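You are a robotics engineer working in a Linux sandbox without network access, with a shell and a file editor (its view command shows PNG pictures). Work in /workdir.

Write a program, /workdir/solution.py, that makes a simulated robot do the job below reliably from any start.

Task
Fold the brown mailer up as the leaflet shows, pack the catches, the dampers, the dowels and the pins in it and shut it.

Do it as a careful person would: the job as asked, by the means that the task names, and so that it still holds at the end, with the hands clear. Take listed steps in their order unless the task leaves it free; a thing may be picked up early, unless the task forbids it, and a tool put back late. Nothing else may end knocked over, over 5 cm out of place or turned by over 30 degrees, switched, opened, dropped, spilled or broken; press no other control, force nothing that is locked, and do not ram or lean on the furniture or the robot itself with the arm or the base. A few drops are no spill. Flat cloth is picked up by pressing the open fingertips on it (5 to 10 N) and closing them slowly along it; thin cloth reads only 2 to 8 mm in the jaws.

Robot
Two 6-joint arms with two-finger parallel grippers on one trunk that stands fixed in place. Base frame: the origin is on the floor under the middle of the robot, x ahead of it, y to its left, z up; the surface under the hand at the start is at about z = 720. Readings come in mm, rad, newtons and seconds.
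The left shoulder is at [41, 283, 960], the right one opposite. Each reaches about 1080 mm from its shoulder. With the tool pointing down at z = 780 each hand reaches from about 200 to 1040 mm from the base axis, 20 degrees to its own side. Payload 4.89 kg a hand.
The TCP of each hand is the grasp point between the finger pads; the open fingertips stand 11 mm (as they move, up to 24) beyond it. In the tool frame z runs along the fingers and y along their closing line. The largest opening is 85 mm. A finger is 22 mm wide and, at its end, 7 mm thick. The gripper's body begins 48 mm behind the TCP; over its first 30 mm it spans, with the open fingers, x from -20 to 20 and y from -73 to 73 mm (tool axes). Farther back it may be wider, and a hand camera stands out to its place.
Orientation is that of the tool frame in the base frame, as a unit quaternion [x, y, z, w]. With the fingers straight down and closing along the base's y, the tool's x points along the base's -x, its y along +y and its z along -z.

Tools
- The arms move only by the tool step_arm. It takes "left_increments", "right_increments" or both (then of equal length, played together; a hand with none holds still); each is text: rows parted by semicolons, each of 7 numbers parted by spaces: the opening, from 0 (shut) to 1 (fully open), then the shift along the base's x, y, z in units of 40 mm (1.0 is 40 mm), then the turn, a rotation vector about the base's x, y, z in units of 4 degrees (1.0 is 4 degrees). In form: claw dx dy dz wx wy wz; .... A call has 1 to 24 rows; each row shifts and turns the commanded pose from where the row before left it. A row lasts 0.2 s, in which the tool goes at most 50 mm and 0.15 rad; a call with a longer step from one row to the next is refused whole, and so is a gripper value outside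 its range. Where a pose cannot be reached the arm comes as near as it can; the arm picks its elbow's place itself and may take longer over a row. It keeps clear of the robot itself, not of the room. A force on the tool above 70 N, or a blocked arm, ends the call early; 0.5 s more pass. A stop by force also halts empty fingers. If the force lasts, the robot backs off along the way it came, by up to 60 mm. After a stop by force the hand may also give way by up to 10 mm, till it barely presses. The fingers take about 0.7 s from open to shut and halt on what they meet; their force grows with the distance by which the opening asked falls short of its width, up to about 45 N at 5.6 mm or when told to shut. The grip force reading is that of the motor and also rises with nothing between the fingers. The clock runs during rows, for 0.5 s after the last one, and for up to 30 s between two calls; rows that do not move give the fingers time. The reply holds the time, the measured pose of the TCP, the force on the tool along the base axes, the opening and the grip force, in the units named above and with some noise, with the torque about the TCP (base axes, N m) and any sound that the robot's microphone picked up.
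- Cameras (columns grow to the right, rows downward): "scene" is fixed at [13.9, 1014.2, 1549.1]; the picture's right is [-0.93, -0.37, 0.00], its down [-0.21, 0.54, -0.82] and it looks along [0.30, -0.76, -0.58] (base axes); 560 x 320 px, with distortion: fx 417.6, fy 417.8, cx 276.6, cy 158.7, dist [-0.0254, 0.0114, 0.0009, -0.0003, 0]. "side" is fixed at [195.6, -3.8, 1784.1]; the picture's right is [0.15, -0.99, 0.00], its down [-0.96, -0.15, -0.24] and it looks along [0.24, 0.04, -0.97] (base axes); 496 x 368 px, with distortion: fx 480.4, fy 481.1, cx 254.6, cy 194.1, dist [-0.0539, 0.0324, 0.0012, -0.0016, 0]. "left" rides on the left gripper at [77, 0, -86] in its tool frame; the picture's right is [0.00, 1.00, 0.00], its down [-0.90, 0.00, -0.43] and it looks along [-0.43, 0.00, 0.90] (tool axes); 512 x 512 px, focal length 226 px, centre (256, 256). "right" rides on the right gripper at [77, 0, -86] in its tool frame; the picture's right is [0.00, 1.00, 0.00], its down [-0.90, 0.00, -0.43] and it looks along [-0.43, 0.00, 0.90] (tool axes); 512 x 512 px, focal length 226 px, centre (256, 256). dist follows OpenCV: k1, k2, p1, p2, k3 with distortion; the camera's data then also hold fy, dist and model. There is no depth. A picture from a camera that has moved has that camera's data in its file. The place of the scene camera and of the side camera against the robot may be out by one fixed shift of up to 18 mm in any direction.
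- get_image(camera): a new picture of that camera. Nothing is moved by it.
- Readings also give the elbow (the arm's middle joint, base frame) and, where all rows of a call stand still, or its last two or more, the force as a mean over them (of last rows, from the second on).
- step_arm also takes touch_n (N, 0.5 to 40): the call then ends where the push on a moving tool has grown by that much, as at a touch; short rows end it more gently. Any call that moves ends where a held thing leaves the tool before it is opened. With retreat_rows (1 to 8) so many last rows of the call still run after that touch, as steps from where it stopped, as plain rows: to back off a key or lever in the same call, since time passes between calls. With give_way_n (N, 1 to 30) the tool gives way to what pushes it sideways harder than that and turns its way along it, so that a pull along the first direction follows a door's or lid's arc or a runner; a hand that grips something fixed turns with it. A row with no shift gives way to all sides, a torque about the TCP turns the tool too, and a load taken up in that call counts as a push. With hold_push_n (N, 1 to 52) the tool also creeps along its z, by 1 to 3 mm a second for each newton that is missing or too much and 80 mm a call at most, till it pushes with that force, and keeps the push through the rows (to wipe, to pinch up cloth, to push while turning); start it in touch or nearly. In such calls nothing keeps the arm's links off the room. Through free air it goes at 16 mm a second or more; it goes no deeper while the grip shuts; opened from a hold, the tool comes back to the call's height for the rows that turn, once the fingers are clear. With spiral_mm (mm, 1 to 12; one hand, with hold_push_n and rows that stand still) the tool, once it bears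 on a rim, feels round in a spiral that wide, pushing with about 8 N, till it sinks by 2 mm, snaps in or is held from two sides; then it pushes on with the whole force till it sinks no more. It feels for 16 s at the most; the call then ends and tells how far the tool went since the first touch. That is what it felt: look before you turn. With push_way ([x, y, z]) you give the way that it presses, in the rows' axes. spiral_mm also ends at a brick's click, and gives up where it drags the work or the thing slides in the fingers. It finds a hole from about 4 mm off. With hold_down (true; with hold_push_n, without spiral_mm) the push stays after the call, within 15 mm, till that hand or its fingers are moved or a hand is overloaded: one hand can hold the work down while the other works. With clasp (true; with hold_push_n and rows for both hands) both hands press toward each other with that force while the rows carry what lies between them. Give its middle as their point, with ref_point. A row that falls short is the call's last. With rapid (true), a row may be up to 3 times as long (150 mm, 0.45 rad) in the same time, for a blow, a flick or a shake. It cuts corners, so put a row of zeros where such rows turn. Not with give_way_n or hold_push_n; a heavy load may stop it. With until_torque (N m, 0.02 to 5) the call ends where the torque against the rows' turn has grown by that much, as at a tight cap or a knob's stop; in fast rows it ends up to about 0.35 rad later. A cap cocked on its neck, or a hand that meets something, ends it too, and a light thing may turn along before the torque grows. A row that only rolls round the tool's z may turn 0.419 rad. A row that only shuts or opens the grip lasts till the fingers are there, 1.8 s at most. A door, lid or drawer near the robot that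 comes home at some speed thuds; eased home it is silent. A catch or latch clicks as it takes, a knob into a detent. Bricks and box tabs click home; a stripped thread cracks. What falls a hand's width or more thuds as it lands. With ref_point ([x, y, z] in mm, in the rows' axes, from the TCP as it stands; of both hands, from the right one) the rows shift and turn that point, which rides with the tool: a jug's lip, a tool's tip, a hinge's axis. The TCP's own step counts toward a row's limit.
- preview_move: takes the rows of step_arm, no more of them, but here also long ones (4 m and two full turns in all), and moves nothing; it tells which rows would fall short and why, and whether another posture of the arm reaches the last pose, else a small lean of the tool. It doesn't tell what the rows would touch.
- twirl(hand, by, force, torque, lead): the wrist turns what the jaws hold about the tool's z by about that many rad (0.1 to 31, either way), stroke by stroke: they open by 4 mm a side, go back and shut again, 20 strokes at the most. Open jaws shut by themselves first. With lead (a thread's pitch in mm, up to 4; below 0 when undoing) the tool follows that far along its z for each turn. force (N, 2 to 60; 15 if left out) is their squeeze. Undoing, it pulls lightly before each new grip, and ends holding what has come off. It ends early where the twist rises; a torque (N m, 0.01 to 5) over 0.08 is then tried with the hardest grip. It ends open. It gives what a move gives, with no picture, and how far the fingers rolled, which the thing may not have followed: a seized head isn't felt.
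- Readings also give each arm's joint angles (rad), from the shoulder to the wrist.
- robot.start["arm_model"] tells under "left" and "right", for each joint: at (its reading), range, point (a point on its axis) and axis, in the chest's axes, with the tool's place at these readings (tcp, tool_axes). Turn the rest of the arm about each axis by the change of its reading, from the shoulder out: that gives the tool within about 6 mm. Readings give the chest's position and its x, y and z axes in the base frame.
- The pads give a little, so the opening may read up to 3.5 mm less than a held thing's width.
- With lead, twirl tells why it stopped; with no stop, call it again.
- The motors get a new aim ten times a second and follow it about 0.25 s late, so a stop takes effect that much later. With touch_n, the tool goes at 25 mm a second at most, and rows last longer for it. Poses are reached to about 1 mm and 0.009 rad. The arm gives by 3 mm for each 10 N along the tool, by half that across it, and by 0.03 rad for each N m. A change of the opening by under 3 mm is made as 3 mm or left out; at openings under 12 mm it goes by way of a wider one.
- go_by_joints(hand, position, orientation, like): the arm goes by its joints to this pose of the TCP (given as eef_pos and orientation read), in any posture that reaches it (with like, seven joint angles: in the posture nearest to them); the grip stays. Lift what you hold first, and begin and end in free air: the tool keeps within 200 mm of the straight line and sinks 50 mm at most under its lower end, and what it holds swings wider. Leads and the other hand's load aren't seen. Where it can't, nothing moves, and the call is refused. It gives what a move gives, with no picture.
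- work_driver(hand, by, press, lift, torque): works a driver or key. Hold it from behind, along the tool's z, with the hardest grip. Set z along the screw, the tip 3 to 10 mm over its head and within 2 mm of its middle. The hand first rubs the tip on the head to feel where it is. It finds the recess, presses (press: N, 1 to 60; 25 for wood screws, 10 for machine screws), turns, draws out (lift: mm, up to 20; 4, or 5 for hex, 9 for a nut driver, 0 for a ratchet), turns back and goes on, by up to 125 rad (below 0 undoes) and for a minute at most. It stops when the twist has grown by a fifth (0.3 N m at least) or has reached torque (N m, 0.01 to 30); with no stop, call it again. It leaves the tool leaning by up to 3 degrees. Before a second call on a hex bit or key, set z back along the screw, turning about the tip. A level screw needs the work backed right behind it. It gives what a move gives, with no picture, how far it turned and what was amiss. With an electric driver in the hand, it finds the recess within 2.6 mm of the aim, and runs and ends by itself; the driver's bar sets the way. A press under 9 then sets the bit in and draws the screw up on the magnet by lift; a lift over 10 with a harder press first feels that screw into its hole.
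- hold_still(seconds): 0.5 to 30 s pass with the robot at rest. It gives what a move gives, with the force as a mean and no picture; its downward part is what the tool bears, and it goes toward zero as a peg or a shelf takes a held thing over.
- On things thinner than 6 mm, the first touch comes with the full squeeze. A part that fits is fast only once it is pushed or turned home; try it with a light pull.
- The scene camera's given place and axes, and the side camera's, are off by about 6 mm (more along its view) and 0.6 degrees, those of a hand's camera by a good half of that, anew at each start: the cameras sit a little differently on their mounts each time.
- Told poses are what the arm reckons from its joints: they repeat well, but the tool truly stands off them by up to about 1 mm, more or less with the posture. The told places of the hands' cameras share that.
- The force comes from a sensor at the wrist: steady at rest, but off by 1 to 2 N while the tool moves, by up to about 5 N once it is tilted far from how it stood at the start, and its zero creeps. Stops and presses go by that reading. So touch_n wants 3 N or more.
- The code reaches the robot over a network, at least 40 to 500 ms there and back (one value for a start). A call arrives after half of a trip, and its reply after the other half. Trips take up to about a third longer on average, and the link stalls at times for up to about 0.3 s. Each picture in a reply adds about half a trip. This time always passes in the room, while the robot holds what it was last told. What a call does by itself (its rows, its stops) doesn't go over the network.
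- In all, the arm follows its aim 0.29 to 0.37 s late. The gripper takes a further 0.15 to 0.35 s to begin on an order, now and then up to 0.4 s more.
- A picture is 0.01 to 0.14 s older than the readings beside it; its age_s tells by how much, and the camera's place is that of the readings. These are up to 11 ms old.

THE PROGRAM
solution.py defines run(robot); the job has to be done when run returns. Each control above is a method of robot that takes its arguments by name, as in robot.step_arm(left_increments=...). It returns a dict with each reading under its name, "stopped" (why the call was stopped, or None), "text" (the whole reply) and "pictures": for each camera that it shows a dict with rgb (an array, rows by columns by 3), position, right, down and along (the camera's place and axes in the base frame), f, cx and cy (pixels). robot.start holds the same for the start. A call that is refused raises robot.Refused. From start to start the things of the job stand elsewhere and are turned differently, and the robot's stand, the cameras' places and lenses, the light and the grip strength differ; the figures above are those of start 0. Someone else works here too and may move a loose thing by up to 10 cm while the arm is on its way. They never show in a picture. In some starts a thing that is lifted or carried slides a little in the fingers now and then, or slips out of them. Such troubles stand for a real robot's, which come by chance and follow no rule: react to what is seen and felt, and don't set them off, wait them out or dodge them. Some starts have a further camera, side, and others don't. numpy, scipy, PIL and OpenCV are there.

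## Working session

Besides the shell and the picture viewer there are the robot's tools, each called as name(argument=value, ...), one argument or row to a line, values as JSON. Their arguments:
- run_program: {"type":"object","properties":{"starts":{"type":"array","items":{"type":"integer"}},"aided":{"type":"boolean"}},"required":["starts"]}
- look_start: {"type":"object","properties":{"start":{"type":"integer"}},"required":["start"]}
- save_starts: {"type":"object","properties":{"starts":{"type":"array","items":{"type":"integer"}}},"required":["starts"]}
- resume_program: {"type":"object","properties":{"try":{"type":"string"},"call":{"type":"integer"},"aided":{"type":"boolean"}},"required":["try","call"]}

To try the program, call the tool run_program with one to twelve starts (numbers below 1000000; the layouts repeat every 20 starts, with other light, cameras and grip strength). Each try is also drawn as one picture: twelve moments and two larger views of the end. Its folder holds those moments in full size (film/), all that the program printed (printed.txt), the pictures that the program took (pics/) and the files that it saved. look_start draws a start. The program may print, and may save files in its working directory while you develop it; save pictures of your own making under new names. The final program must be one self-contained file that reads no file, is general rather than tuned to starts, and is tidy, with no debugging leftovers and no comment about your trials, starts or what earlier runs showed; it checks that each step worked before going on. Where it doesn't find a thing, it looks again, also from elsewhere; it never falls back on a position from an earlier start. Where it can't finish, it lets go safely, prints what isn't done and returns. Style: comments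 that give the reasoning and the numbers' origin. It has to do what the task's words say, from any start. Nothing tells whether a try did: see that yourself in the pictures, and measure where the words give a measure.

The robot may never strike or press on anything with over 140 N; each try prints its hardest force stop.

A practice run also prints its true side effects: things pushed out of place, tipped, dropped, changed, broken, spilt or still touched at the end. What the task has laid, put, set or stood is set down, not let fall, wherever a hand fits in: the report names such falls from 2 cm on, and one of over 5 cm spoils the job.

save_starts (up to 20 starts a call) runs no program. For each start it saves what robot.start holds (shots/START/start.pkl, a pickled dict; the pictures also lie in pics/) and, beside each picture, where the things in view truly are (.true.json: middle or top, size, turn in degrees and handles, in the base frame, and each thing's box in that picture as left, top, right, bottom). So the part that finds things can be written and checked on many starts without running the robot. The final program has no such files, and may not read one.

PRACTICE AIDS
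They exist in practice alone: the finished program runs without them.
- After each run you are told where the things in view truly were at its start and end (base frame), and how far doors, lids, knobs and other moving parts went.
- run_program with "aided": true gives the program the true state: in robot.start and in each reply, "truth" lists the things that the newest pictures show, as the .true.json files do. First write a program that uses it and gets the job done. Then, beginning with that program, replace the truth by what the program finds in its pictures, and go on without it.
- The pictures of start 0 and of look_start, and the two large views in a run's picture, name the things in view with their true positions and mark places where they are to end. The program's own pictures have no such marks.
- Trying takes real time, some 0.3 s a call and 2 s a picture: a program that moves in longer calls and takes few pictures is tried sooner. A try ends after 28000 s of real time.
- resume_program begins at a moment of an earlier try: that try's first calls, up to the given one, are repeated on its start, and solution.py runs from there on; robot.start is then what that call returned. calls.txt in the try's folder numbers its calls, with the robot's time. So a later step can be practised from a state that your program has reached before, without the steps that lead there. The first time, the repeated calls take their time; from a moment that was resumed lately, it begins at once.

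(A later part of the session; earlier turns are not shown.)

```bash
cd /workdir; cat src/b_see.py
```

```text
# ---------------------------------------------------------------- what the things look like

class Shape:
    """Flat panels joined by hinges. A state is a dict: x, y, yaw and the fold angle of any panel, in degrees."""

    def __init__(self, panels, height, thickness):
        # panels: name -> (parent, a point of the hinge, the way from the hinge into the panel, anticlockwise outline)
        self.panels, self.height, self.thickness = panels, height, thickness
        rim, face = [], []
        for i, (_, _, _, outline) in enumerate(panels.values()):
            outline = np.array(outline, float)
            for a, b in zip(outline, np.roll(outline, -1, 0)):
                length = np.linalg.norm(b - a)
                n = int(length // 6)
                rim += [(i, *(a + (b - a) * (k + .5) / n), *(b - a) / length) for k in range(n)]
            low, high = outline.min(0), outline.max(0)
            face += [(i, x, y) for x in np.arange(low[0] + 6, high[0], 18) for y in np.arange(low[1] + 6, high[1], 18)
                     if cv2.pointPolygonTest(outline.astype('f4'), (x, y), True) > 2]
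        rim, face = np.array(rim), np.array(face)
        self.rim_panel, self.face_panel = rim[:, 0].astype(int), face[:, 0].astype(int)
        self.rim, self.along, self.face = flat(rim[:, 1:3]), flat(rim[:, 3:]), flat(face[:, 1:])

    def frames(self, state):
        """For each panel the rotation and shift from the flat blank into the base frame."""
        found = {None: (turn_z(state['yaw']), vec(state['x'], state['y'], TABLE + self.height))}
        for name, (parent, hinge, (u, v), _) in self.panels.items():
            R, t = found[parent]
            angle = state.get(name, 0)
            if angle:
                K = np.array([(0, 0, -u), (0, 0, -v), (u, v, 0)])
                turned = R @ (np.eye(3) + sin(angle) * K + (1 - cos(angle)) * K @ K)
                R, t = turned, t + (R - turned)[:, :2] @ hinge
            found[name] = R, t
        return [np.array(part) for part in zip(*(found[name] for name in self.panels))]

    def place(self, state, panel, points):
        R, t = self.frames(state)
        return np.einsum('nij,nj->ni', R[panel], points) + t[panel]

    def outlines(self, state):
        return [flat(outline) @ R.T + t for R, t, (_, _, _, outline) in zip(*self.frames(state), self.panels.values())]


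def flat(points): return np.pad(np.asarray(points, float), ((0, 0), (0, 1)))
def rectangle(x0, x1, y0, y1): return [(x0, y0), (x1, y0), (x1, y1), (x0, y1)]


def mirror(outline, sx, sy=1):
    return [(sx * x, sy * y) for x, y in outline][::sx * sy]


def mailer_panels():
    """The blank, measured in close pictures. Its origin is the middle of the floor, y runs toward the lid."""
    flap = [(82.5, 213.6), (82.5, 242), (79.6, 252), (72.5, 259.8), (61.5, 263.7)]
    notch = [(-10.5 * cos(a), -109.3 + 10.5 * sin(a)) for a in range(0, 181, 30)]
    panels = {'floor': (None, (0, 0), (0, 0), rectangle(-98, 98, -54, 54)),
              'front': ('floor', (0, -54), (0, -1), notch + [(95, -109.3), (95, -54), (-95, -54), (-95, -109.3)]),
              'back': ('floor', (0, 54), (0, 1), rectangle(-95, 95, 54, 109)),
              'lid': ('back', (0, 109), (0, 1), rectangle(-87, 87, 109, 213.6)),
              'flap': ('lid', (0, 213.6), (0, 1), flap + mirror(flap, -1))}
    ear = [(95, 57), (144.5, 57), (144.5, 92), (119.7, 105.9), (95, 107.6)]
    wing = [(87, 111.5), (100.8, 116.2), (112.9, 126.4), (125.5, 143.6), (132.9, 157.3), (132.9, 192.5), (87, 208.1)]
    inner = [(213, 19), (215.4, 21), (215.4, 36), (213, 38), (213, 48.8), (160, 51.8)]
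    for s in (-1, 1):
        for name, parent, hinge, outline in (
                ('front ear', 'front', 95, mirror(ear, 1, -1)),
                ('back ear', 'back', 95, ear),
                ('outer', 'floor', 98, rectangle(98, 153.3, -55.5, 55.5)),
                ('top', ('outer', s), 153.3, rectangle(153.3, 160, -52, 52)),
                ('inner', ('top', s), 160, mirror(inner, 1, -1) + inner),
                ('wing', 'lid', 87, wing)):
            panels[name, s] = parent, (s * hinge, 0), (s, 0), mirror(outline, s)
    return panels


MAILER = Shape(mailer_panels(), BOARD / 2, BOARD)
# Colours as (log red/green, log green/blue) after the grey table is made neutral.
BROWN = vec(.22, .31)


# ---------------------------------------------------------------- pictures

class Shot:
    """A picture of a hand's camera, with the robot's own parts masked out."""

    def __init__(self, hand, picture):
        self.hand, self.position = hand, vec(*picture['position'])
        self.axes = np.array([picture['right'], picture['down'], picture['along']], float)
        self.f, self.centre = picture['f'], vec(picture['cx'], picture['cy']) - .5
        rgb = cv2.GaussianBlur(picture['rgb'].astype('f4'), (0, 0), .6) + 2
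        self.size = rgb.shape[1::-1]
        self.seen = ~self.robot_mask()
        if hand.grey is None:
            # This stretch is table wherever the robot stands. The blank covers a third of it at most, and is redder.
            pixels, seen = self.sample(rgb, self.project(flat(lattice(480, 760, -450, 450, 8)) + (0, 0, TABLE)))
            pixels = pixels[seen]
            warmth = pixels[:, 0] / pixels[:, 2]
            hand.grey = np.median(pixels[warmth < 1.25 * np.percentile(warmth, 20)], 0)
        r, g, b = cv2.split(np.log(rgb / hand.grey))
        self.colour, self.light = np.dstack([r - g, g - b]), np.minimum(np.minimum(r, g), b)
        self.card = self.tinted(BROWN)
        self.rgb = picture['rgb']  #D

    def robot_mask(self):
        """The pixels that may show this hand's fingers, or the other hand and its forearm."""
        u, v = np.meshgrid(np.arange(1.5, self.size[0], 4), np.arange(1.5, self.size[1], 4))
        rays = np.dstack([(u - self.centre[0]) / self.f, (v - self.centre[1]) / self.f, np.ones_like(u)]) @ self.axes
        rays /= np.linalg.norm(rays, axis=2, keepdims=True)
        mask = np.zeros(u.shape, bool)
        hand, other = self.hand, self.hand.other
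        p, R = other.pose()
        forearm = (0, 0, -310), (hand.rig.last[other.name + '_elbow'] - p) @ R, 110
        parts = balls(hand_rods(hand.width)[0], *hand.pose()) + balls(sum(hand_rods(other.width), [forearm]), p, R)
        for middle, radius in parts:
            d = middle - self.position
            mask |= rays @ d > math.sqrt(max(d @ d - radius ** 2, 1))
        return cv2.resize(mask.astype('u1'), self.size, interpolation=cv2.INTER_NEAREST) > 0

    def tinted(self, colour):
        """0 for grey, 1 for this colour, and 0 again for other hues or a far stronger tint."""
        strength = self.colour @ colour / (colour @ colour)
        astray = np.abs(self.colour @ (-colour[1], colour[0])) / (colour @ colour)
        return (np.clip(strength, 0, 1) * np.clip(4 - 5 * astray, 0, 1) * np.clip(5 - 2 * strength, 0, 1)).astype('f4')

    def hued(self, colour, mailer):
        """1 where the hue is clearly this colour's; that of the board is 62 degrees at most.

        In the mailer the light is dim and brown, and a printed stripe keeps only a quarter of its tint."""
        inside = self.silhouette(MAILER, mailer)
        a, b = cv2.split(cv2.GaussianBlur(self.colour, (0, 0), .8) - inside[..., None] * BROWN / 2)
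        hue, tint = np.degrees(np.arctan2(b, a)), np.hypot(a, b)
        astray = np.abs(wrap(hue - math.degrees(math.atan2(colour[1], colour[0]))))
        vivid = (tint > (.5 - .3 * inside) * np.linalg.norm(colour)) & (tint + self.light > -1.2)      # not deep shadow
        return cv2.GaussianBlur((vivid & (astray < np.minimum(30, np.abs(hue - 62)))).astype('f4'), (0, 0), 1)

    def project(self, points):
        mount = self.hand.mount
        d = ((points - self.position) @ self.axes.T - mount[:3]) @ cv2.Rodrigues(np.radians(mount[3:]))[0]
        return self.centre + self.f * d[..., :2] / np.maximum(d[..., 2:], 1)

    def silhouette(self, shape, state):
        covered = np.zeros(self.size[::-1], 'f4')
        for outline in shape.outlines(state):
            cv2.fillPoly(covered, [np.round(16 * np.clip(self.project(outline), -3000, 3000)).astype('i4')], 1, shift=4)
        return covered

    def sample(self, image, pixels):
        """The image at these pixels, and whether each of them is in free view."""
        rows = pixels.reshape(-1, pixels.shape[-2], 2).astype('f4')
        values = cv2.remap(image, rows, None, cv2.INTER_LINEAR)
        seen = cv2.remap(self.seen.astype('u1'), rows, None, cv2.INTER_NEAREST) > 0
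        return values.reshape(pixels.shape[:-1] + image.shape[2:]), seen.reshape(pixels.shape[:-1])


def match_edges(shape, state, shot, image, span):
    """Follow the shape's silhouette and look, up to span pixels to either side, for where the image falls from 1 to 0.

    Gives for each silhouette point in view its index, its place on the panel, its normal in the picture,
    the edge's place along that normal and whether an edge is there at all."""
    half, index = vec(0, 0, shape.thickness / 2), shape.rim_panel
    upper, lower, ahead = (shot.project(shape.place(state, index, shape.rim + d))
                           for d in (half, -half, half + shape.along))
    normal = (ahead - upper)[:, ::-1] * (1, -1)
    normal /= np.linalg.norm(normal, axis=1, keepdims=True) + 1e-9
    # Either face of the board may form the silhouette, and to either side when a panel is seen edge on.
    k = np.tile(np.arange(len(index)), 2)
    normal = np.vstack([normal, -normal])
    face = np.where(((upper - lower)[k] * normal).sum(1) >= 0, 1, -1)[:, None]
    start = np.where(face > 0, upper[k], lower[k])
    hidden, seen = shot.sample(shot.silhouette(shape, state), start[:, None] + vec(2, 4, -2)[:, None] * normal[:, None])
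    keep = seen.all(1) & (hidden[:, :2].max(1) < .1)
    if not keep.any():
        return None
    k, normal, face, start = k[keep], normal[keep], face[keep], start[keep]
    offsets = np.arange(-span - 2.5, span + 2.6, .5)
    profile, seen = shot.sample(image, start[:, None] + offsets[:, None] * normal[:, None])
    windows = np.lib.stride_tricks.sliding_window_view
    fall = windows(profile, 11, 1) @ vec(1, 1, 1, 1, 1, 0, -1, -1, -1, -1, -1) / 5 * windows(seen, 11, 1).all(2)
    best = np.argmax(fall - .25 * np.abs(offsets[5:-5]) / span, 1)
    around = windows(profile, 11, 1)[np.arange(len(k)), best]
    inside, outside = around[:, :2].mean(1), around[:, -2:].mean(1)
    # The area under the fall places it to a fraction of a pixel.
    share = np.clip((around - outside[:, None]) / np.maximum(inside - outside, .1)[:, None], 0, 1)
    edge = offsets[5:-5][best] + .5 * (share.sum(1) - 5.5)
    found = (fall[np.arange(len(k)), best] > .35) & (outside < .5)
    return k, shape.rim[k] + face * half, normal, (start * normal).sum(1) + edge, found


def fit(shape, state, slack, shots, images, spans=(12, 7, 4, 3), calibrate=0):
    """Move the shape till its silhouette lies on the pictures' edges; slack gives the spread expected of each entry.

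    The cameras' errors on their mounts are found too if calibrate, the share of them still in doubt, is not 0.
    Returns the state and, for each panel, how many silhouette points are in view and how many lie on an edge."""
    names = list(slack)
    hands = list(dict.fromkeys(shot.hand for shot in shots)) if calibrate else []
    values = prior = np.concatenate([[state.get(n, 0) for n in names]] + [hand.mount for hand in hands])
    # The mounts are off by about 4 mm and 0.4 degrees.
    spread = vec(*slack.values(), *np.tile(calibrate * vec(4, 4, 4, .4, .4, .4), len(hands)))

    def adopt(values):
        for hand, mount in zip(hands, values[len(names):].reshape(-1, 6)):
            hand.mount = mount
        return {**state, **dict(zip(names, values))}

    def misses(values):
        now = adopt(values)
        return np.concatenate([(shot.project(shape.place(now, shape.rim_panel[k], points)) * normal).sum(1) - edge
                               for shot, (k, points, normal, edge, _) in matches])

    for span in spans:
        matches = [(shot, match_edges(shape, adopt(values), shot, image, span)) for shot, image in zip(shots, images)]
        matches = [(shot, match) for shot, match in matches if match]
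        if not matches:
            return state, {name: (0, 0) for name in shape.panels}
        found = np.concatenate([match[4] for _, match in matches])
        miss = misses(values)
        slopes = np.column_stack([(misses(values + step) - miss) / .02 for step in .02 * np.eye(len(values))])
        change = np.zeros(len(values))
        for _ in range(8):
            # Neighbouring points err together, so each counts as good to 1.5 px only. Stray ones fade out.
            weight = found / (1 + ((miss + slopes @ change) / (span / 4)) ** 2) ** 2 / 1.5 ** 2
            change = -np.linalg.solve(slopes.T * weight @ slopes + np.diag(spread ** -2),
                                      slopes.T * weight @ miss + (values - prior) / spread ** 2)
        values = values + change
    on_edge = found & (np.abs(misses(values)) < 2)
    panel = np.concatenate([shape.rim_panel[match[0]] for _, match in matches])
    return adopt(values), {name: ((panel == i).sum(), on_edge[panel == i].sum()) for i, name in enumerate(shape.panels)}


def agreement(tally, names=None):
    """The share of the silhouette that the pictures bear out; a few points alone prove little."""
    seen, on_edge = np.sum([tally[name] for name in names or tally], 0)
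    return float(on_edge / (seen + 2))


def search(points, worth, poses):
    """The pose (x, y, yaw) at which the points score best. worth(world points) gives each point's score."""
    best = -np.inf, None
    for yaw in poses[2]:
        shifts = np.stack(np.meshgrid(poses[0], poses[1], [TABLE]), -1).reshape(-1, 1, 3)
        score = worth(points @ turn_z(yaw).T + shifts).mean(1)
        k = score.argmax()
        best = max(best, (score[k], dict(x=shifts[k, 0, 0], y=shifts[k, 0, 1], yaw=yaw)), key=lambda b: b[0])
    return best


def around(middle, span, step): return middle + np.arange(-span, span + step / 2, step)


def search_mailer(shots, state, span, turn):
    """Where the mailer, folded as in state, covers most brown: first coarsely, then finely."""
    points = MAILER.place({**state, 'x': 0, 'y': 0, 'yaw': 0}, MAILER.face_panel, MAILER.face) - (0, 0, TABLE)

    def worth(world):
        return merged(shots, [shot.card for shot in shots], world, .5)

    for span, step, turn, turn_step, every in ((span, 20, turn, 10, 2), (20, 4, 8, 2, 1)):
        poses = around(state['x'], span, step), around(state['y'], span, step), around(state['yaw'], turn, turn_step)
        state = {**state, **search(points[::every], worth, poses)[1]}
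    return state


def scan_fold(shots, state, name, angles):
    """The angle of one crease at which the mailer's silhouette takes in most brown and least else."""
    gains = [(shot.card - .5) * shot.seen for shot in shots]

    def worth(angle):
        # Where the pictures can't tell, the expected angle stays: each degree from it costs a pixel.
        return sum((shot.silhouette(MAILER, {**state, name: angle}) * gain).sum()
                   for shot, gain in zip(shots, gains)) - .5 * abs(angle - state.get(name, 0))

    return max(angles, key=worth)


def lid_angle(shots, state):
    """A lid that is nearly shut is lost in the tray's silhouette. At its true angle, two cameras agree on its print."""
    points = flat(lattice(-70, 70, 120, 200, 1)) - (0, 0, BOARD / 2)
    panel = np.full(len(points), list(MAILER.panels).index('lid'))

    def likeness(angle):
        world = MAILER.place({**state, 'lid': angle}, panel, points)
        return np.corrcoef([shot.sample(shot.light, shot.project(world))[0] for shot in shots])[0, 1]

    return max(np.arange(60.5, 96), key=likeness)


class Carton:
    """A coloured carton. Its top bears a white label, which leaves a coloured stripe along one long side."""
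    HEIGHT, STRIPE = 18, .28

    def __init__(self, name, length, width, colour, slot):
        self.name, self.length, self.width, self.colour, self.slot = name, length, width, vec(*colour), slot
        x, y, border = length / 2, width / 2, width * (.5 - self.STRIPE)
        self.label = Shape({'label': (None, (0, 0), (0, 0), rectangle(-x, x, -y, border))}, self.HEIGHT, 0)
        row = np.linspace(4 - x, x - 4, 7)
        # 21 points on the label, 7 on the stripe, 13 beside the label and 7 on the table there.
        across = 3 - y, -2, border - 3, (y + border) / 2, -4 - y
        self.probes = vec(*[(u, v, self.HEIGHT) for v in across for u in row],
                          *[(s * (x + 4), v, self.HEIGHT) for s in (-1, 1) for v in (4 - y, -2, border - 3)],
                          *[(u, -4 - y, 0) for u in row])
        # How it lies: its place, the length of the face that is up, its height, and the height on which it stands.
        self.state, self.span, self.height, self.base = None, length, self.HEIGHT, 0
        self.tries = 0            # at gripping it inside the mailer

    @property
    def frame(self): return Frame.of(self.state)

    @property
    def top(self): return self.base + self.height

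    @property
    def grip(self):
        """The height for the fingertips: 10 mm down its sides, but in the mailer with the knuckles over the walls."""
        return max(self.top - 10, 13.5 if self.base else 0)

    def find(self, shots, grid):
        """Look for the carton among these places (x, y) of the table, by its label."""
        tints = [shot.tinted(self.colour) for shot in shots]
        tops = flat(grid) + (0, 0, TABLE + self.HEIGHT)
        strength = merged(shots, [cv2.GaussianBlur(np.maximum(2 * t - 1, 0), (0, 0), 3) for t in tints], tops[None])[0]
        for _ in range(3):
            k = strength.argmax()
            if strength[k] > .05 and self.examine(shots, tints, tops[k]):
                return True
            strength[np.linalg.norm(tops - tops[k], axis=1) < 45] = 0
        return False

    def examine(self, shots, tints, top):
        """Is there a white label of this carton's size, with the stripe next to it, near this coloured place?"""
        patch = top + flat(lattice(-60, 60, -60, 60, 4))
        views = []
        for shot, tint in zip(shots, tints):
            light, seen = shot.sample(shot.light, shot.project(patch))
            if seen.mean() > .5:
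                # The label is an eighth of the patch, and what lies round it more than half.
                low, high = np.percentile(light[seen], (50, 95))
                views.append((shot, tint, np.clip((shot.light - low) / max(high - low, .2), 0, 1).astype('f4')))
        if not views:
            return False
        shots, tints, whites = zip(*views)

        def worth(world):
            white = 2 * merged(shots, whites, world, .5) - 1
            tint = np.minimum(3 * merged(shots, tints, world, 1 / 3) - 1, 1)      # white print thins the colour
            # A coloured side may pass for the stripe, but it can't cover both probes beyond the label's other edge.
            beyond = np.minimum(tint[:, 28:35], tint[:, 41:])
            return np.hstack([white[:, :21], 2 * tint[:, 21:28], -white[:, 28:41], -beyond])

        probes = self.probes
        state = search(probes, worth, (around(top[0], 36, 4), around(top[1], 36, 4), around(0, 180, 10)))[1]
        state, tally = fit(self.label, state, dict(x=5, y=5, yaw=8), shots, whites, (5, 3, 3))
        # The same label would fit a carton turned half round; now that it's placed well, let the stripe decide.
        x, y, _ = Frame.of(state).out((0, -self.STRIPE * self.width, 0))
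        score, state = max(search(probes, worth, ([state['x']], [state['y']], [state['yaw']])),
                           search(probes, worth, ([x], [y], [state['yaw'] + 180])), key=lambda found: found[0])
        self.quality = score, agreement(tally)  #D
        if score > .45 and agreement(tally) > .45:
            self.state, self.span, self.height, self.base = state, self.length, self.HEIGHT, 0
            return True
        return False

    def find_by_colour(self, shots, grid, mailer, base=0):
        """Find it where the label won't do: in the mailer's dim, brown light, or after a tumble.

        Seen from above, the size of its coloured patch tells which face is up. base is the height on which it lies."""
        masks = [shot.hued(self.colour, mailer) for shot in shots]
        tops = flat(grid) + (0, 0, TABLE + base + self.HEIGHT)
        x, y, _ = tops[merged(shots, [cv2.GaussianBlur(mask, (0, 0), 6) for mask in masks], tops[None])[0].argmax()]
        inner, row = lattice(-3, 3, -1, 1, 1) / (3, 1), np.linspace(-.8, .8, 5)
        outer = vec(*[(u, s) for u in row for s in (-1, 1)], *[(s, v) for v in row for s in (-1, 1)])

        def contrast(world):
            values = merged(shots, masks, world, .3)
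            return values[:, :len(inner)].mean(1) - values[:, len(inner):].mean(1)

        def worth(world):
            # Print may blot out half of the stripe; of equal matches the one nearest to the expected place then wins.
            off = np.linalg.norm((world.mean(1) - self.frame.origin)[:, :2], axis=1)
            return (contrast(world) - .006 * np.minimum(off, 30))[:, None]

        def match(span, breadth, height):
            half = vec(span, breadth) / 2
            probes = flat(np.vstack([inner * (half - 2), outer * (half + 3)])) + (0, 0, base + height)
            at = search(probes, worth, (around(x, 42, 3), around(y, 42, 3), range(0, 180, 10)))[1]
            at = search(probes, worth, (around(at['x'], 4, 1), around(at['y'], 4, 1), around(at['yaw'], 8, 2)))[1]
            return contrast(Frame.of(at).out(probes)[None])[0], at

        length, width, height = self.length, self.width, self.HEIGHT
        faces = ((length, self.STRIPE * width, height), (length, width, height),      # upright, upside down
                 (length, height, width), (width, height, length))                    # on a side, on an end
        scores, states = zip(*(match(*face) for face in faces))
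        # With a coloured side showing next to it the stripe looks broader, so it gets the benefit of the doubt.
        k = np.argmax(scores + vec(.15, 0, 0, 0))
        self.quality = scores[k], -k; self.scores = vec(*scores)  #D
        if scores[k] < .4:
            return False
        (self.span, _, self.height), self.base, frame = faces[k], base, Frame.of(states[k])

        def likelihood(middle):
            # The label is the bright side of the stripe. If a neighbour makes both bright, the expected side wins.
            label = middle + flat(inner * (20, 8)) @ frame.R.T + (0, 0, self.top)
            light = merged(shots, [shot.light for shot in shots], label)
            return light.mean() - .02 * math.dist(middle, self.frame.origin)

        shift = (1 - self.STRIPE) / 2 * width * (k == 0)
        self.state = Frame(*max(frame.out([(0, -shift, 0), (0, shift, 0)]), key=likelihood)[:2], frame.yaw).state
        return True


def lattice(x0, x1, y0, y1, step):
    xs, ys = np.arange(x0, x1 + 1, step), np.arange(y0, y1 + 1, step)
    return np.stack(np.meshgrid(xs, ys, indexing='ij'), -1).reshape(-1, 2)


def merged(shots, images, world, unseen=0):
    """The mean over the shots that see each point."""
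    samples = [shot.sample(image, shot.project(world)) for shot, image in zip(shots, images)]
    count = sum(seen.astype(int) for _, seen in samples)
    return np.where(count, sum(value * seen for value, seen in samples) / np.maximum(count, 1), unseen)


class Table:
    """The table's front and side edges and the leaflet's foot, from a view of the table top from above."""

    def __init__(self, shots):
        xs, ys = np.arange(150, 1150, 3.), np.arange(-750, 750, 3.)
        world = np.stack(np.meshgrid(xs, ys, [TABLE], indexing='ij'), -1)[:, :, 0]
        views = [shot.sample(shot.light, shot.project(world)) for shot in shots]
        light = np.ma.array([v for v, _ in views], mask=[~seen for _, seen in views])

        def first_line(places, steps):
            # An edge shows in the same place all along its length; the median passes over things and specks.
            strength = np.ma.median(np.abs(np.ma.mean(steps, 0)), 1).filled(0)
            strong = strength > max(.035, 4 * np.median(strength[:15]))
            return places[strong.argmax()] if strong.any() else places[-1]

        near = np.flatnonzero(xs < 650)[:0:-1]
        self.front = first_line(xs[near], (light[:, near + 1] - light[:, near - 1])[:, :, np.abs(ys) < 500])
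        band = light[:, (xs > self.front + 20) & (xs < self.front + 350)].swapaxes(1, 2)
        outward = np.flatnonzero(ys > 400)[:-1], np.flatnonzero(ys < -400)[:0:-1]
        self.left, self.right = (first_line(ys[k], band[:, k + 1] - band[:, k - 1]) for k in outward)

        # The leaflet leans back on its white lower border: a line with white just behind it and none just before.
        whites = [np.clip((shot.light - .2) / .3, 0, 1).astype('f4') for shot in shots]
        probes = vec(*[(u, v, 0) for u in (6, -6) for v in np.linspace(-200, 200, 14)],
                     *[(6, v, 0) for v in (-240, -222, 222, 240)])
        signs = np.repeat((1, -1, -1), (14, 14, 4))

        def worth(world): return signs * (2 * merged(shots, whites, world, .5) - 1)

        foot = search(probes, worth, (around(self.front + 450, 170, 7), around(0, 300, 50), around(0, 24, 3)))[1]
        poses = around(foot['x'], 16, 2), around(foot['y'], 60, 10), around(foot['yaw'], 3, 1)
        score, foot = search(probes, worth, poses)
        self.leaflet, self.found = Frame.of(foot), bool(score > .45 and self.front > 160)
        self.dbg = score, foot  #D

    def gap(self, points):
        """How far each point is from the leaflet and from what lies behind it."""
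        x, y, z = np.moveaxis(self.leaflet.into(points), -1, 0)
        # It is 420 wide (its ends are known to about 20), and goes back by 0.5 for each mm of height.
        x, y = (.5 * z - x) * np.where(z > 5, .9, 1), np.abs(y) - 230
        return np.minimum(np.maximum(x, y), 0) + np.hypot(np.maximum(x, 0), np.maximum(y, 0))

    def places(self, step, margin=0):
        return lattice(self.front + margin, self.front + 600, self.right + margin, self.left - margin, step)


def make_cartons():
    """In the order of packing: name, length, width, colour (green, blue, red, yellow) and slot in the mailer.

    The slots leave 5 mm or more between the cartons, and 15 mm or more for the wings and the flap to come down."""
    return [Carton('catches', 66, 38, (-.56, .54), (-35, -18)), Carton('dampers', 70, 36, (-.42, -.51), (-33, 24)),
            Carton('dowels', 56, 38, (1.04, .13), (40, -18)), Carton('pins', 52, 36, (.21, 1.1), (42, 24))]
```

```bash
cd /workdir; cat src/c_lay.py
```

```text
# ---------------------------------------------------------------- the scene, and laying the blank ready

HULL = flat(cv2.convexHull(np.vstack(MAILER.outlines(dict(x=0, y=0, yaw=0)))[:, :2].astype('f4'))[:, 0])
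HUB = vec(0, 45, 0)           # the middle of the smallest circle round the blank
WALL = 58                     # the height of the finished walls
PLACE = dict(x=8, y=8, yaw=4)  # how far the mailer is expected to have crept between two looks


def distances(places, outlines):
    """How far each place lies outside the nearest of these outlines."""
    outlines = [outline[:, :2].astype('f4') for outline in outlines]
    return vec(*(min(-cv2.pointPolygonTest(outline, (x, y), True) for outline in outlines) for x, y in places))


class Scene:
    """What is known of the table, the mailer and the cartons."""

    def __init__(self, robot):
        self.rig = Rig(robot)
        self.left, self.right = self.hands = self.rig.hands
        self.cartons = make_cartons()
        self.state = self.table = self.bench = self.stand = self.holder = None
        self.failed = []          # the cages with which the blank's last slides have broken off

    @property
    def box(self): return Frame.of(self.state)

    @property
    def stands(self): return bool(self.state) and self.state.get('back', 0) > 50

    @staticmethod
    def rise(hand, speed=220):
        """Go straight up, over everything: the upright lid is 215 high, and the leaflet 265."""
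        hand.point = vec(*END)
        return hand.by(BASE, (0, 0, max(0, 290 - hand.aim(BASE)[2])), speed=speed)

    def overlook(self, x, y, turn, lean=0, z=320):
        """Pictures from high above, with the cameras turned outward by this much."""
        for hand in self.hands:
            s = hand.side
            self.rise(hand).to(BASE, (x, -s * y, z), 180 + s * turn, (0, -s * lean), 85, END, 220).wait()
        self.rig.run()
        return self.rig.shoot()

    def survey(self):
        """Find everything. The blank also serves to calibrate the cameras, seen with them turned three ways."""
        shots = []
        for x, y in ((0, 0), (-60, 90), (70, -40)):
            shots += self.overlook(450 + x, 220 + y, 0) + self.overlook(560 + x, 190 + y, -90, 20, 300)
            shots += self.overlook(640 + x, 220 + y, 90)
            state = search_mailer(shots[-6:], dict(x=540, y=0, yaw=0), 260, 180)
            self.state, tally = fit(MAILER, state, PLACE, shots, [s.card for s in shots], (12, 7, 4, 3, 3), calibrate=1)
            self.table = Table(shots)
            missing = [c.name for c in self.cartons if not c.find(shots, self.table.places(6))]
            missing += ['mailer'] * (agreement(tally) < .7) + ['leaflet'] * (not self.table.found)
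            trace(self, 'survey', tally, shots); print(self.left.mount, self.right.mount, self.table.front, self.table.left, self.table.right, vec(*self.table.dbg[1].values()), missing)  #D
            if not missing:
                return self.choose_bench()
        raise Snag('cannot find the ' + ', '.join(missing))

    def choose_bench(self):
        """The blank is folded between the arms, lid away from the robot, its front edge 25 mm onto the table.

        Low, leaning hands clear the chest from x = 275 on (the floor's middle at 384), and easily from 470 on."""
        nearest = max(self.table.front + 134, 384)

        def cost(place):
            x, y = place
            gap = self.table.gap(Frame(x, y, -90).out(HULL)).min()
            return 5 * max(0, 16 - gap) + .1 * abs(y) + .3 * abs(x - max(nearest, 470))

        x, y = min(lattice(nearest, nearest + 50, -80, 80, 5), key=cost)
        # With its walls up the mailer needs less room, and stands as near to the easy distance as the table allows.
        self.bench, self.stand = Frame(x, y, -90), Frame(max(self.table.front + 85, 470), 0, -90)
        print('bench', x, y, self.table.gap(self.bench.out(HULL)).min())  #D

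    def review(self):
        """Find the flat blank and the cartons anew: any of them may have been moved."""
        shots = []
        for x, y, turn in ((190, 250, 90), (130, 220, 0), (330, 330, 90)):
            shots += self.overlook(max(self.table.front + x, 450), y, turn)
            state = search_mailer(shots, self.state, 140, 60)
            state, tally = fit(MAILER, state, PLACE, shots, [s.card for s in shots])
            missing = [c.name for c in self.cartons if not c.find(shots, self.table.places(6))]
            trace(self, 'review', tally, shots, state)  #D
            if agreement(tally) > .7:
                self.state = state
                if not missing:
                    return
        raise Snag('cannot find the ' + ', '.join(missing or ['mailer']))

    # ------------------------------------------------------------ cartons

    def hand_for(self, place): return self.left if place[1] > self.bench.origin[1] else self.right

    @staticmethod
    def hand_balls(frame, lean, place):
        """Middles and radii that cover the open hand at a carton, leaning toward its camera."""
        R = frame.R @ attitude(-90, 0, -lean)
        return [np.array(part) for part in zip(*balls(sum(hand_rods(85), []), frame.out(place) - 16 * R[:, 2], R))]

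    def clears_mailer(self, hand_balls):
        """The standing mailer counts as two blocks: the tray, and the lid with its wings and some room behind."""
        middles, radii = hand_balls
        points = self.box.into(middles)
        return not self.stands or all(
            (np.linalg.norm(points - np.clip(points, low, high), axis=1) > radii).all()
            for low, high in (((-102, -58, 0), (102, 58, 60)), ((-137, 48, 55), (137, 90, 220))))

    def fits(self, hand, frame, lean, place=(0, 0, 8)):
        """Can the open hand stand at a carton like this, clear of the leaflet, the mailer and the robot itself?"""
        middles, radii = hand_balls = self.hand_balls(frame, lean, place)
        return (hand.can_reach(frame.out(place), frame.R @ attitude(-90, 0, -lean))
                and (self.table.gap(middles) > radii).all() and self.clears_mailer(hand_balls))

    @staticmethod
    def grip_frame(carton):
        """The carton's frame, turned so that a hand with spin -90 has its camera on the robot's side."""
        return Frame(carton.state['x'], carton.state['y'], 180 + carton.state['yaw'] % 180)

    def base_at(self, carton):
        """What a carton at its place would lie on: the table, the mailer's floor or the top of a side wall."""
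        x, y, _ = np.abs(self.box.into(carton.frame.origin))
        return 0 if not self.stands or x > 104 or y > 56 else BOARD if x < 85 else WALL

    def hover(self, carton):
        """Bring a hand's camera straight above a carton, where its coloured sides don't show."""
        frame, box = self.grip_frame(carton), self.box
        # The camera stands 77 mm beside the tool's axis and 110 mm back, so a lean of 15 degrees moves it by 30.
        if self.base_at(carton):
            hand = min(self.hands, key=lambda hand: math.hypot(*hand.aim(box)[:2]))
            place = box.into(frame.origin)[0] - hand.side * 77, -30, 130
            return self.travel(hand, box, place, -90 + 90 * hand.side, (0, 0), 0).settle()
        hand = self.hand_for(frame.origin)
        views = [(y, z, lean) for z in (130, 250)
                 for y, lean in ((77, 0), (47, -15), (17, -30), (107, 15), (30, 0), (30, 15), (0, 25), (-30, 15))]
        y, z, lean = next(((y, z, lean) for y, z, lean in views if self.fits(hand, frame, lean, (0, y, z))), views[-1])
        return self.travel(hand, frame, (0, y, z), -90, (0, -lean), 85).settle()

    def spot(self, carton):
        """Look at a carton, and from farther off if it has gone, till it is seen lying where it was thought to be."""
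        def seen(shots, places, base=0):
            # The labels of cartons that are packed already must not be taken for this one's.
            outside = places[(np.abs(self.box.into(flat(places))[:, :2]) > (110, 70)).any(1) | (not self.stands)]
            return not base and carton.find(shots, outside) or carton.find_by_colour(shots, places, self.state, base)

        places = self.table.places(5)
        places = places[self.table.gap(flat(places) + BASE.origin) > 0]
        for _ in range(5):
            before, base, hand = carton.frame.origin, self.base_at(carton), self.hover(carton)
            if not seen(self.rig.shoot(hand), places[np.linalg.norm(places - before[:2], axis=1) < 160], base):
                x = max(self.table.front + 150, 450)
                need(any(seen(self.overlook(x, y, turn), places) for y, turn in ((300, 90), (330, 0), (180, 0))),
                     'cannot find the ' + carton.name)
            elif math.dist(before, carton.frame.origin) < 20 and base == self.base_at(carton):
                trace_carton(self, carton)  #D
                return hand
            trace_carton(self, carton, 'rough')  #D
        raise Snag('the %s will not lie still' % carton.name)

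    def travel(self, hand, frame, place, spin, lean, w, point=END):
        """Go to a place; over everything, unless it is near."""
        hand.point = vec(*END)
        here, there = hand.aim(BASE), BASE.into(frame.out(place))
        if math.dist(here[:2], there[:2]) > 130:
            self.rise(hand)
            R = frame.R @ attitude(spin, *lean)
            top = next((z for z in range(290, 150, -20) if hand.can_reach(frame.out((*place[:2], z)), R)), 150)
            hand.to(frame, (*place[:2], top), spin, lean, w, speed=220)
        return hand.to(frame, place, spin, lean, w, point)

    def take(self, hand, carton, lean):
        """Grip a carton by its ends, and lift it over the others. Where it could meet something, the hand feels."""
        frame, z = self.grip_frame(carton), carton.grip
        above, w = (max(z + 20, WALL + 12), carton.span + 10) if carton.base else (z + 20, min(carton.span + 20, 85))
        hand.to(frame, (0, 0, above + 32), -90, (0, -lean), w, (0, 0, reach(carton.span)))
        hand.to(frame, (0, 0, above), speed=80).settle()
        hand.to(frame, (0, 0, z), speed=15).wait().run(touch_n=8)
        if hand.at(frame)[2] < z + 2:
            # 6 mm short of the width gives the full squeeze.
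            hand.wait(5, carton.span - 7).run()
            print('grip', carton.name, hand.width, self.rig.last[hand.name + '_grasp_force'])  #D
            hand.loaded = self.holds(hand, carton)
            if hand.loaded:
                hand.to(frame, (0, 0, z + 28), speed=60)
                return True
            hand.wait(4, w).settle()
        hand.to(frame, (0, 0, above + 72))
        return False

    @staticmethod
    def holds(hand, carton):
        """The pads give, so the opening may read up to 3.5 mm less than the carton's length."""
        return abs(hand.width - carton.span) < 3.6

    def carry(self, hand, carton):
        """Run the path with a carton in the hand, and tell whether it is still there. A lost one is expected below."""
        try:
            hand.wait().run(carrying=True)
        except Snag:
            if self.holds(hand, carton) and 'left the tool' not in str(self.rig.last['stopped']):
                raise
        carton.state = Frame(*hand.at(BASE)[:2], hand.angles[0] + 90).state
        hand.loaded = self.holds(hand, carton)
        if not hand.loaded:
            hand.by(BASE, (0, 0, 70)).run()
        return hand.loaded

    @staticmethod
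    def set_down(hand, opening, newtons=6):
        """Run the last, slow part of a carton's way down till it touches, and let go."""
        hand.wait().run(touch_n=newtons)
        hand.loaded = False
        return hand.wait(4, min(opening, 85)).settle()

    def keep_free(self, path):
        """Outlines that the blank sweeps on its way, and those in which the hands work low or round the upright lid."""
        outlines = [frame.out(HULL) for frame in path]
        # The blank goes 74 mm toward the robot while its back wall is folded.
        outlines += [self.bench.out(HULL), self.bench.out(HULL - (0, 74, 0)), self.stand.out(HULL)]
        beside = rectangle(-340, 340, -70, 40)
        behind = [(-255, 0), (255, 0), (255, 110), (190, 175), (-190, 175), (-255, 110)]
        return outlines + [self.stand.out(flat(beside)), self.stand.out(flat(behind))]

    def in_the_way(self, carton, outlines):
        """Does it lie in one of these outlines, or where the leaning hand couldn't take it for packing?"""
        frame = self.grip_frame(carton)
        # No carton reaches farther than 40 mm from its middle.
        return (distances([frame.origin[:2]], outlines)[0] < 50
                or not self.fits(self.hand_for(frame.origin), frame, 15))

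    def park(self, carton, outlines):
        """Set a carton down on the nearest free place from which it can be packed."""
        hand = self.spot(carton)
        start = self.grip_frame(carton)
        lean = next((lean for lean in (0, 15, -15, -30) if self.fits(hand, start, lean)), 0)
        places = self.table.places(20, 75)
        for other in self.cartons:
            if other is not carton:
                places = places[np.linalg.norm(places - other.frame.origin[:2], axis=1) > 110]
        places = sorted(places[distances(places, outlines) > 65], key=lambda place: math.dist(place, start.origin[:2]))
        goals = (Frame(x, y, -90) for x, y in places if self.hand_for((x, y)) is hand)
        goal = next((goal for goal in goals if self.table.gap(np.linspace(start.origin, goal.origin, 9)[2:]).min() > 70
                     and all(self.fits(hand, goal, angle) for angle in (lean, 20))), None)
        need(goal, 'no free place for the ' + carton.name)
        print('park', carton.name, start.origin[:2], goal.origin[:2], lean)  #D
        if self.take(hand, carton, lean) and self.carry(hand.to(goal, (0, 0, 36), -90, (0, -lean)), carton):
            hand.to(goal, (0, 0, 18), speed=40).run(carrying=True)
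            self.set_down(hand.to(goal, (0, 0, 7.5), speed=10), carton.length + 16).by(BASE, (0, 0, 80))

    # ------------------------------------------------------------ sliding the blank

    def route(self, turn):
        """Frames that take the blank to the bench, drawn toward the robot wherever the leaflet is in the way."""
        start, goal = self.box, self.bench
        shift = goal.out(HUB) - start.out(HUB)
        n = math.ceil(max(abs(turn) / 3, np.linalg.norm(shift) / 10))
        gap = min(14, *(self.table.gap(frame.out(HULL)).min() - 1 for frame in (start, goal)))

        def frame(k, pull):
            yaw = start.yaw + turn * k / n
            return Frame(*(start.out(HUB) + shift * k / n - turn_z(yaw) @ HUB)[:2] - (pull, 0), yaw)

        pulls = [next(pull for pull in range(0, 400, 2) if self.table.gap(frame(k, pull).out(HULL)).min() >= gap)
                 for k in range(n + 1)]
        return [frame(k, pull) for k, pull in enumerate(pulls)]

    @staticmethod
    def nook(hand, cage, play, z=0):
        """The arguments of Hand.to that stand one finger in the corner between an ear and a side.

        The hands take opposite corners. A finger's sloping back would ride up on the board, so its pad faces the side,
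        and a lean lifts the other finger."""
        (u, v), spin, w = -hand.side * vec(*cage[:2]), cage[2], 50
        place = u * (144.5 + 11 + play), v * (55.5 + BALL + play), BALL + z
        return place, spin, (0, 8 * v), w, (0, -v * cos(spin) * (w / 2 + BALL), reach(w) - BALL)

    def stroke(self, path, cage):
        """The part of the path that the hands can do in this cage, without crossing or turning right round."""
        spin = (cage[2] + path[0].yaw) % 360 - 180
        for k, frame in enumerate(path):
            nooks = [self.nook(hand, cage, 7) for hand in self.hands]
            left, right = tips = [frame.out(nook[0]) for nook in nooks]
            reached = all(hand.can_reach(tip, frame.R @ attitude(cage[2], *nook[2]))
                          for hand, tip, nook in zip(self.hands, tips, nooks))
            if not reached or left[1] - right[1] < 100 or abs(spin + frame.yaw - path[0].yaw) > 135:
                return path[:k]
        return path

    def best_cage(self, path):
        """The cage that gets farthest and has not just failed. Of equals, that whose pads push along with the turn."""
        def merit(cage):
            steps = len(self.stroke(path, cage))
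            return steps > 1, -self.failed.count(cage), steps, -cage[0] * cage[1] * (path[-1].yaw - path[0].yaw)

        return max(((u, v, spin) for u in (1, -1) for v in (1, -1) for spin in (0, 180)), key=merit)

    def plan_slide(self):
        """Shift and turn at once. If the turn would take a corner out of reach, the blank first comes nearer."""
        routes = self.route(wrap(self.bench.yaw - self.box.yaw)), self.route(0)
        return max(routes, key=lambda path: len(self.stroke(path, self.best_cage(path))) > 1)

    def slide(self, path):
        """Cage the blank between two fingertips, with play so that it isn't squeezed, and move it along."""
        cage = self.best_cage(path)
        path = self.stroke(path, cage)
        self.failed.append(cage)
        print('stroke', cage, len(path), path and vec(*path[-1].origin[:2], path[-1].yaw))  #D
        need(len(path) > 1, 'cannot get at the blank')

        def both(frame, play, heights, **how):
            for hand, z in zip(self.hands, heights):
                hand.to(frame, *self.nook(hand, cage, play, z), **how)

        start = path[0]
        for hand in self.hands:
            self.travel(hand, start, *self.nook(hand, cage, 7, 70)).wait()
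        self.rig.run()
        shots = self.rig.shoot()
        state, tally = fit(MAILER, self.state, PLACE, shots, [s.card for s in shots], calibrate=.3)
        trace(self, 'cage', tally, shots, state)  #D
        if agreement(tally) < .6 or math.dist(Frame.of(state).origin, start.origin) > 8:
            return
        # Feel for the table, unless the finger is beyond its edge: a tip 2 mm too high would pass over the board.
        start = Frame.of(state)
        for z, speed in ((20, 80), (5, 25), (-2, 5)):
            both(start, 7, (z, z), speed=speed)
        self.left.wait(), self.right.rest()
        heights = [max(hand.at(start)[2] - BALL, -.5) for hand in self.hands]
        print('table', vec(*heights)); self.left.tare(); self.right.tare()  #D
        if max(heights) < 2:
            both(start, 7, heights, steps=1)
            both(start, 1.5, heights, steps=2)
            for before, frame in zip(path, path[1:]):
                both(frame, 1.5, heights, steps=math.ceil(math.dist(before.origin, frame.origin) / 14))
            self.left.wait(); self.right.rest(); rep(self.left, frame); rep(self.right, frame)  #D
            both(path[-1], 6, heights, steps=3)
            self.state.update(path[-1].state)
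        for hand in self.hands:
            hand.by(BASE, (0, 0, 40), speed=80)
        self.rig.run()

    def lay_out(self):
        """Bring the blank to the bench, and first the cartons out of its way."""
        for _ in range(12):                                   # a half turn takes several strokes
            ready = math.dist(self.box.origin, self.bench.origin) < 8 and abs(wrap(self.box.yaw + 90)) < 4
            path = [self.box] if ready else self.plan_slide()
            outlines = self.keep_free(path)
            blocking = [carton for carton in self.cartons if self.in_the_way(carton, outlines)]
            if ready and not blocking:
                return
            # The farthest goes first, and so leaves the nearer places to the others.
            for carton in sorted(blocking, key=lambda carton: -abs(carton.state['y'])):
                self.park(carton, outlines)
            if not blocking:
                self.slide(path)
                self.failed.clear()
            self.review()
        raise Snag('the blank does not come to its place')
```

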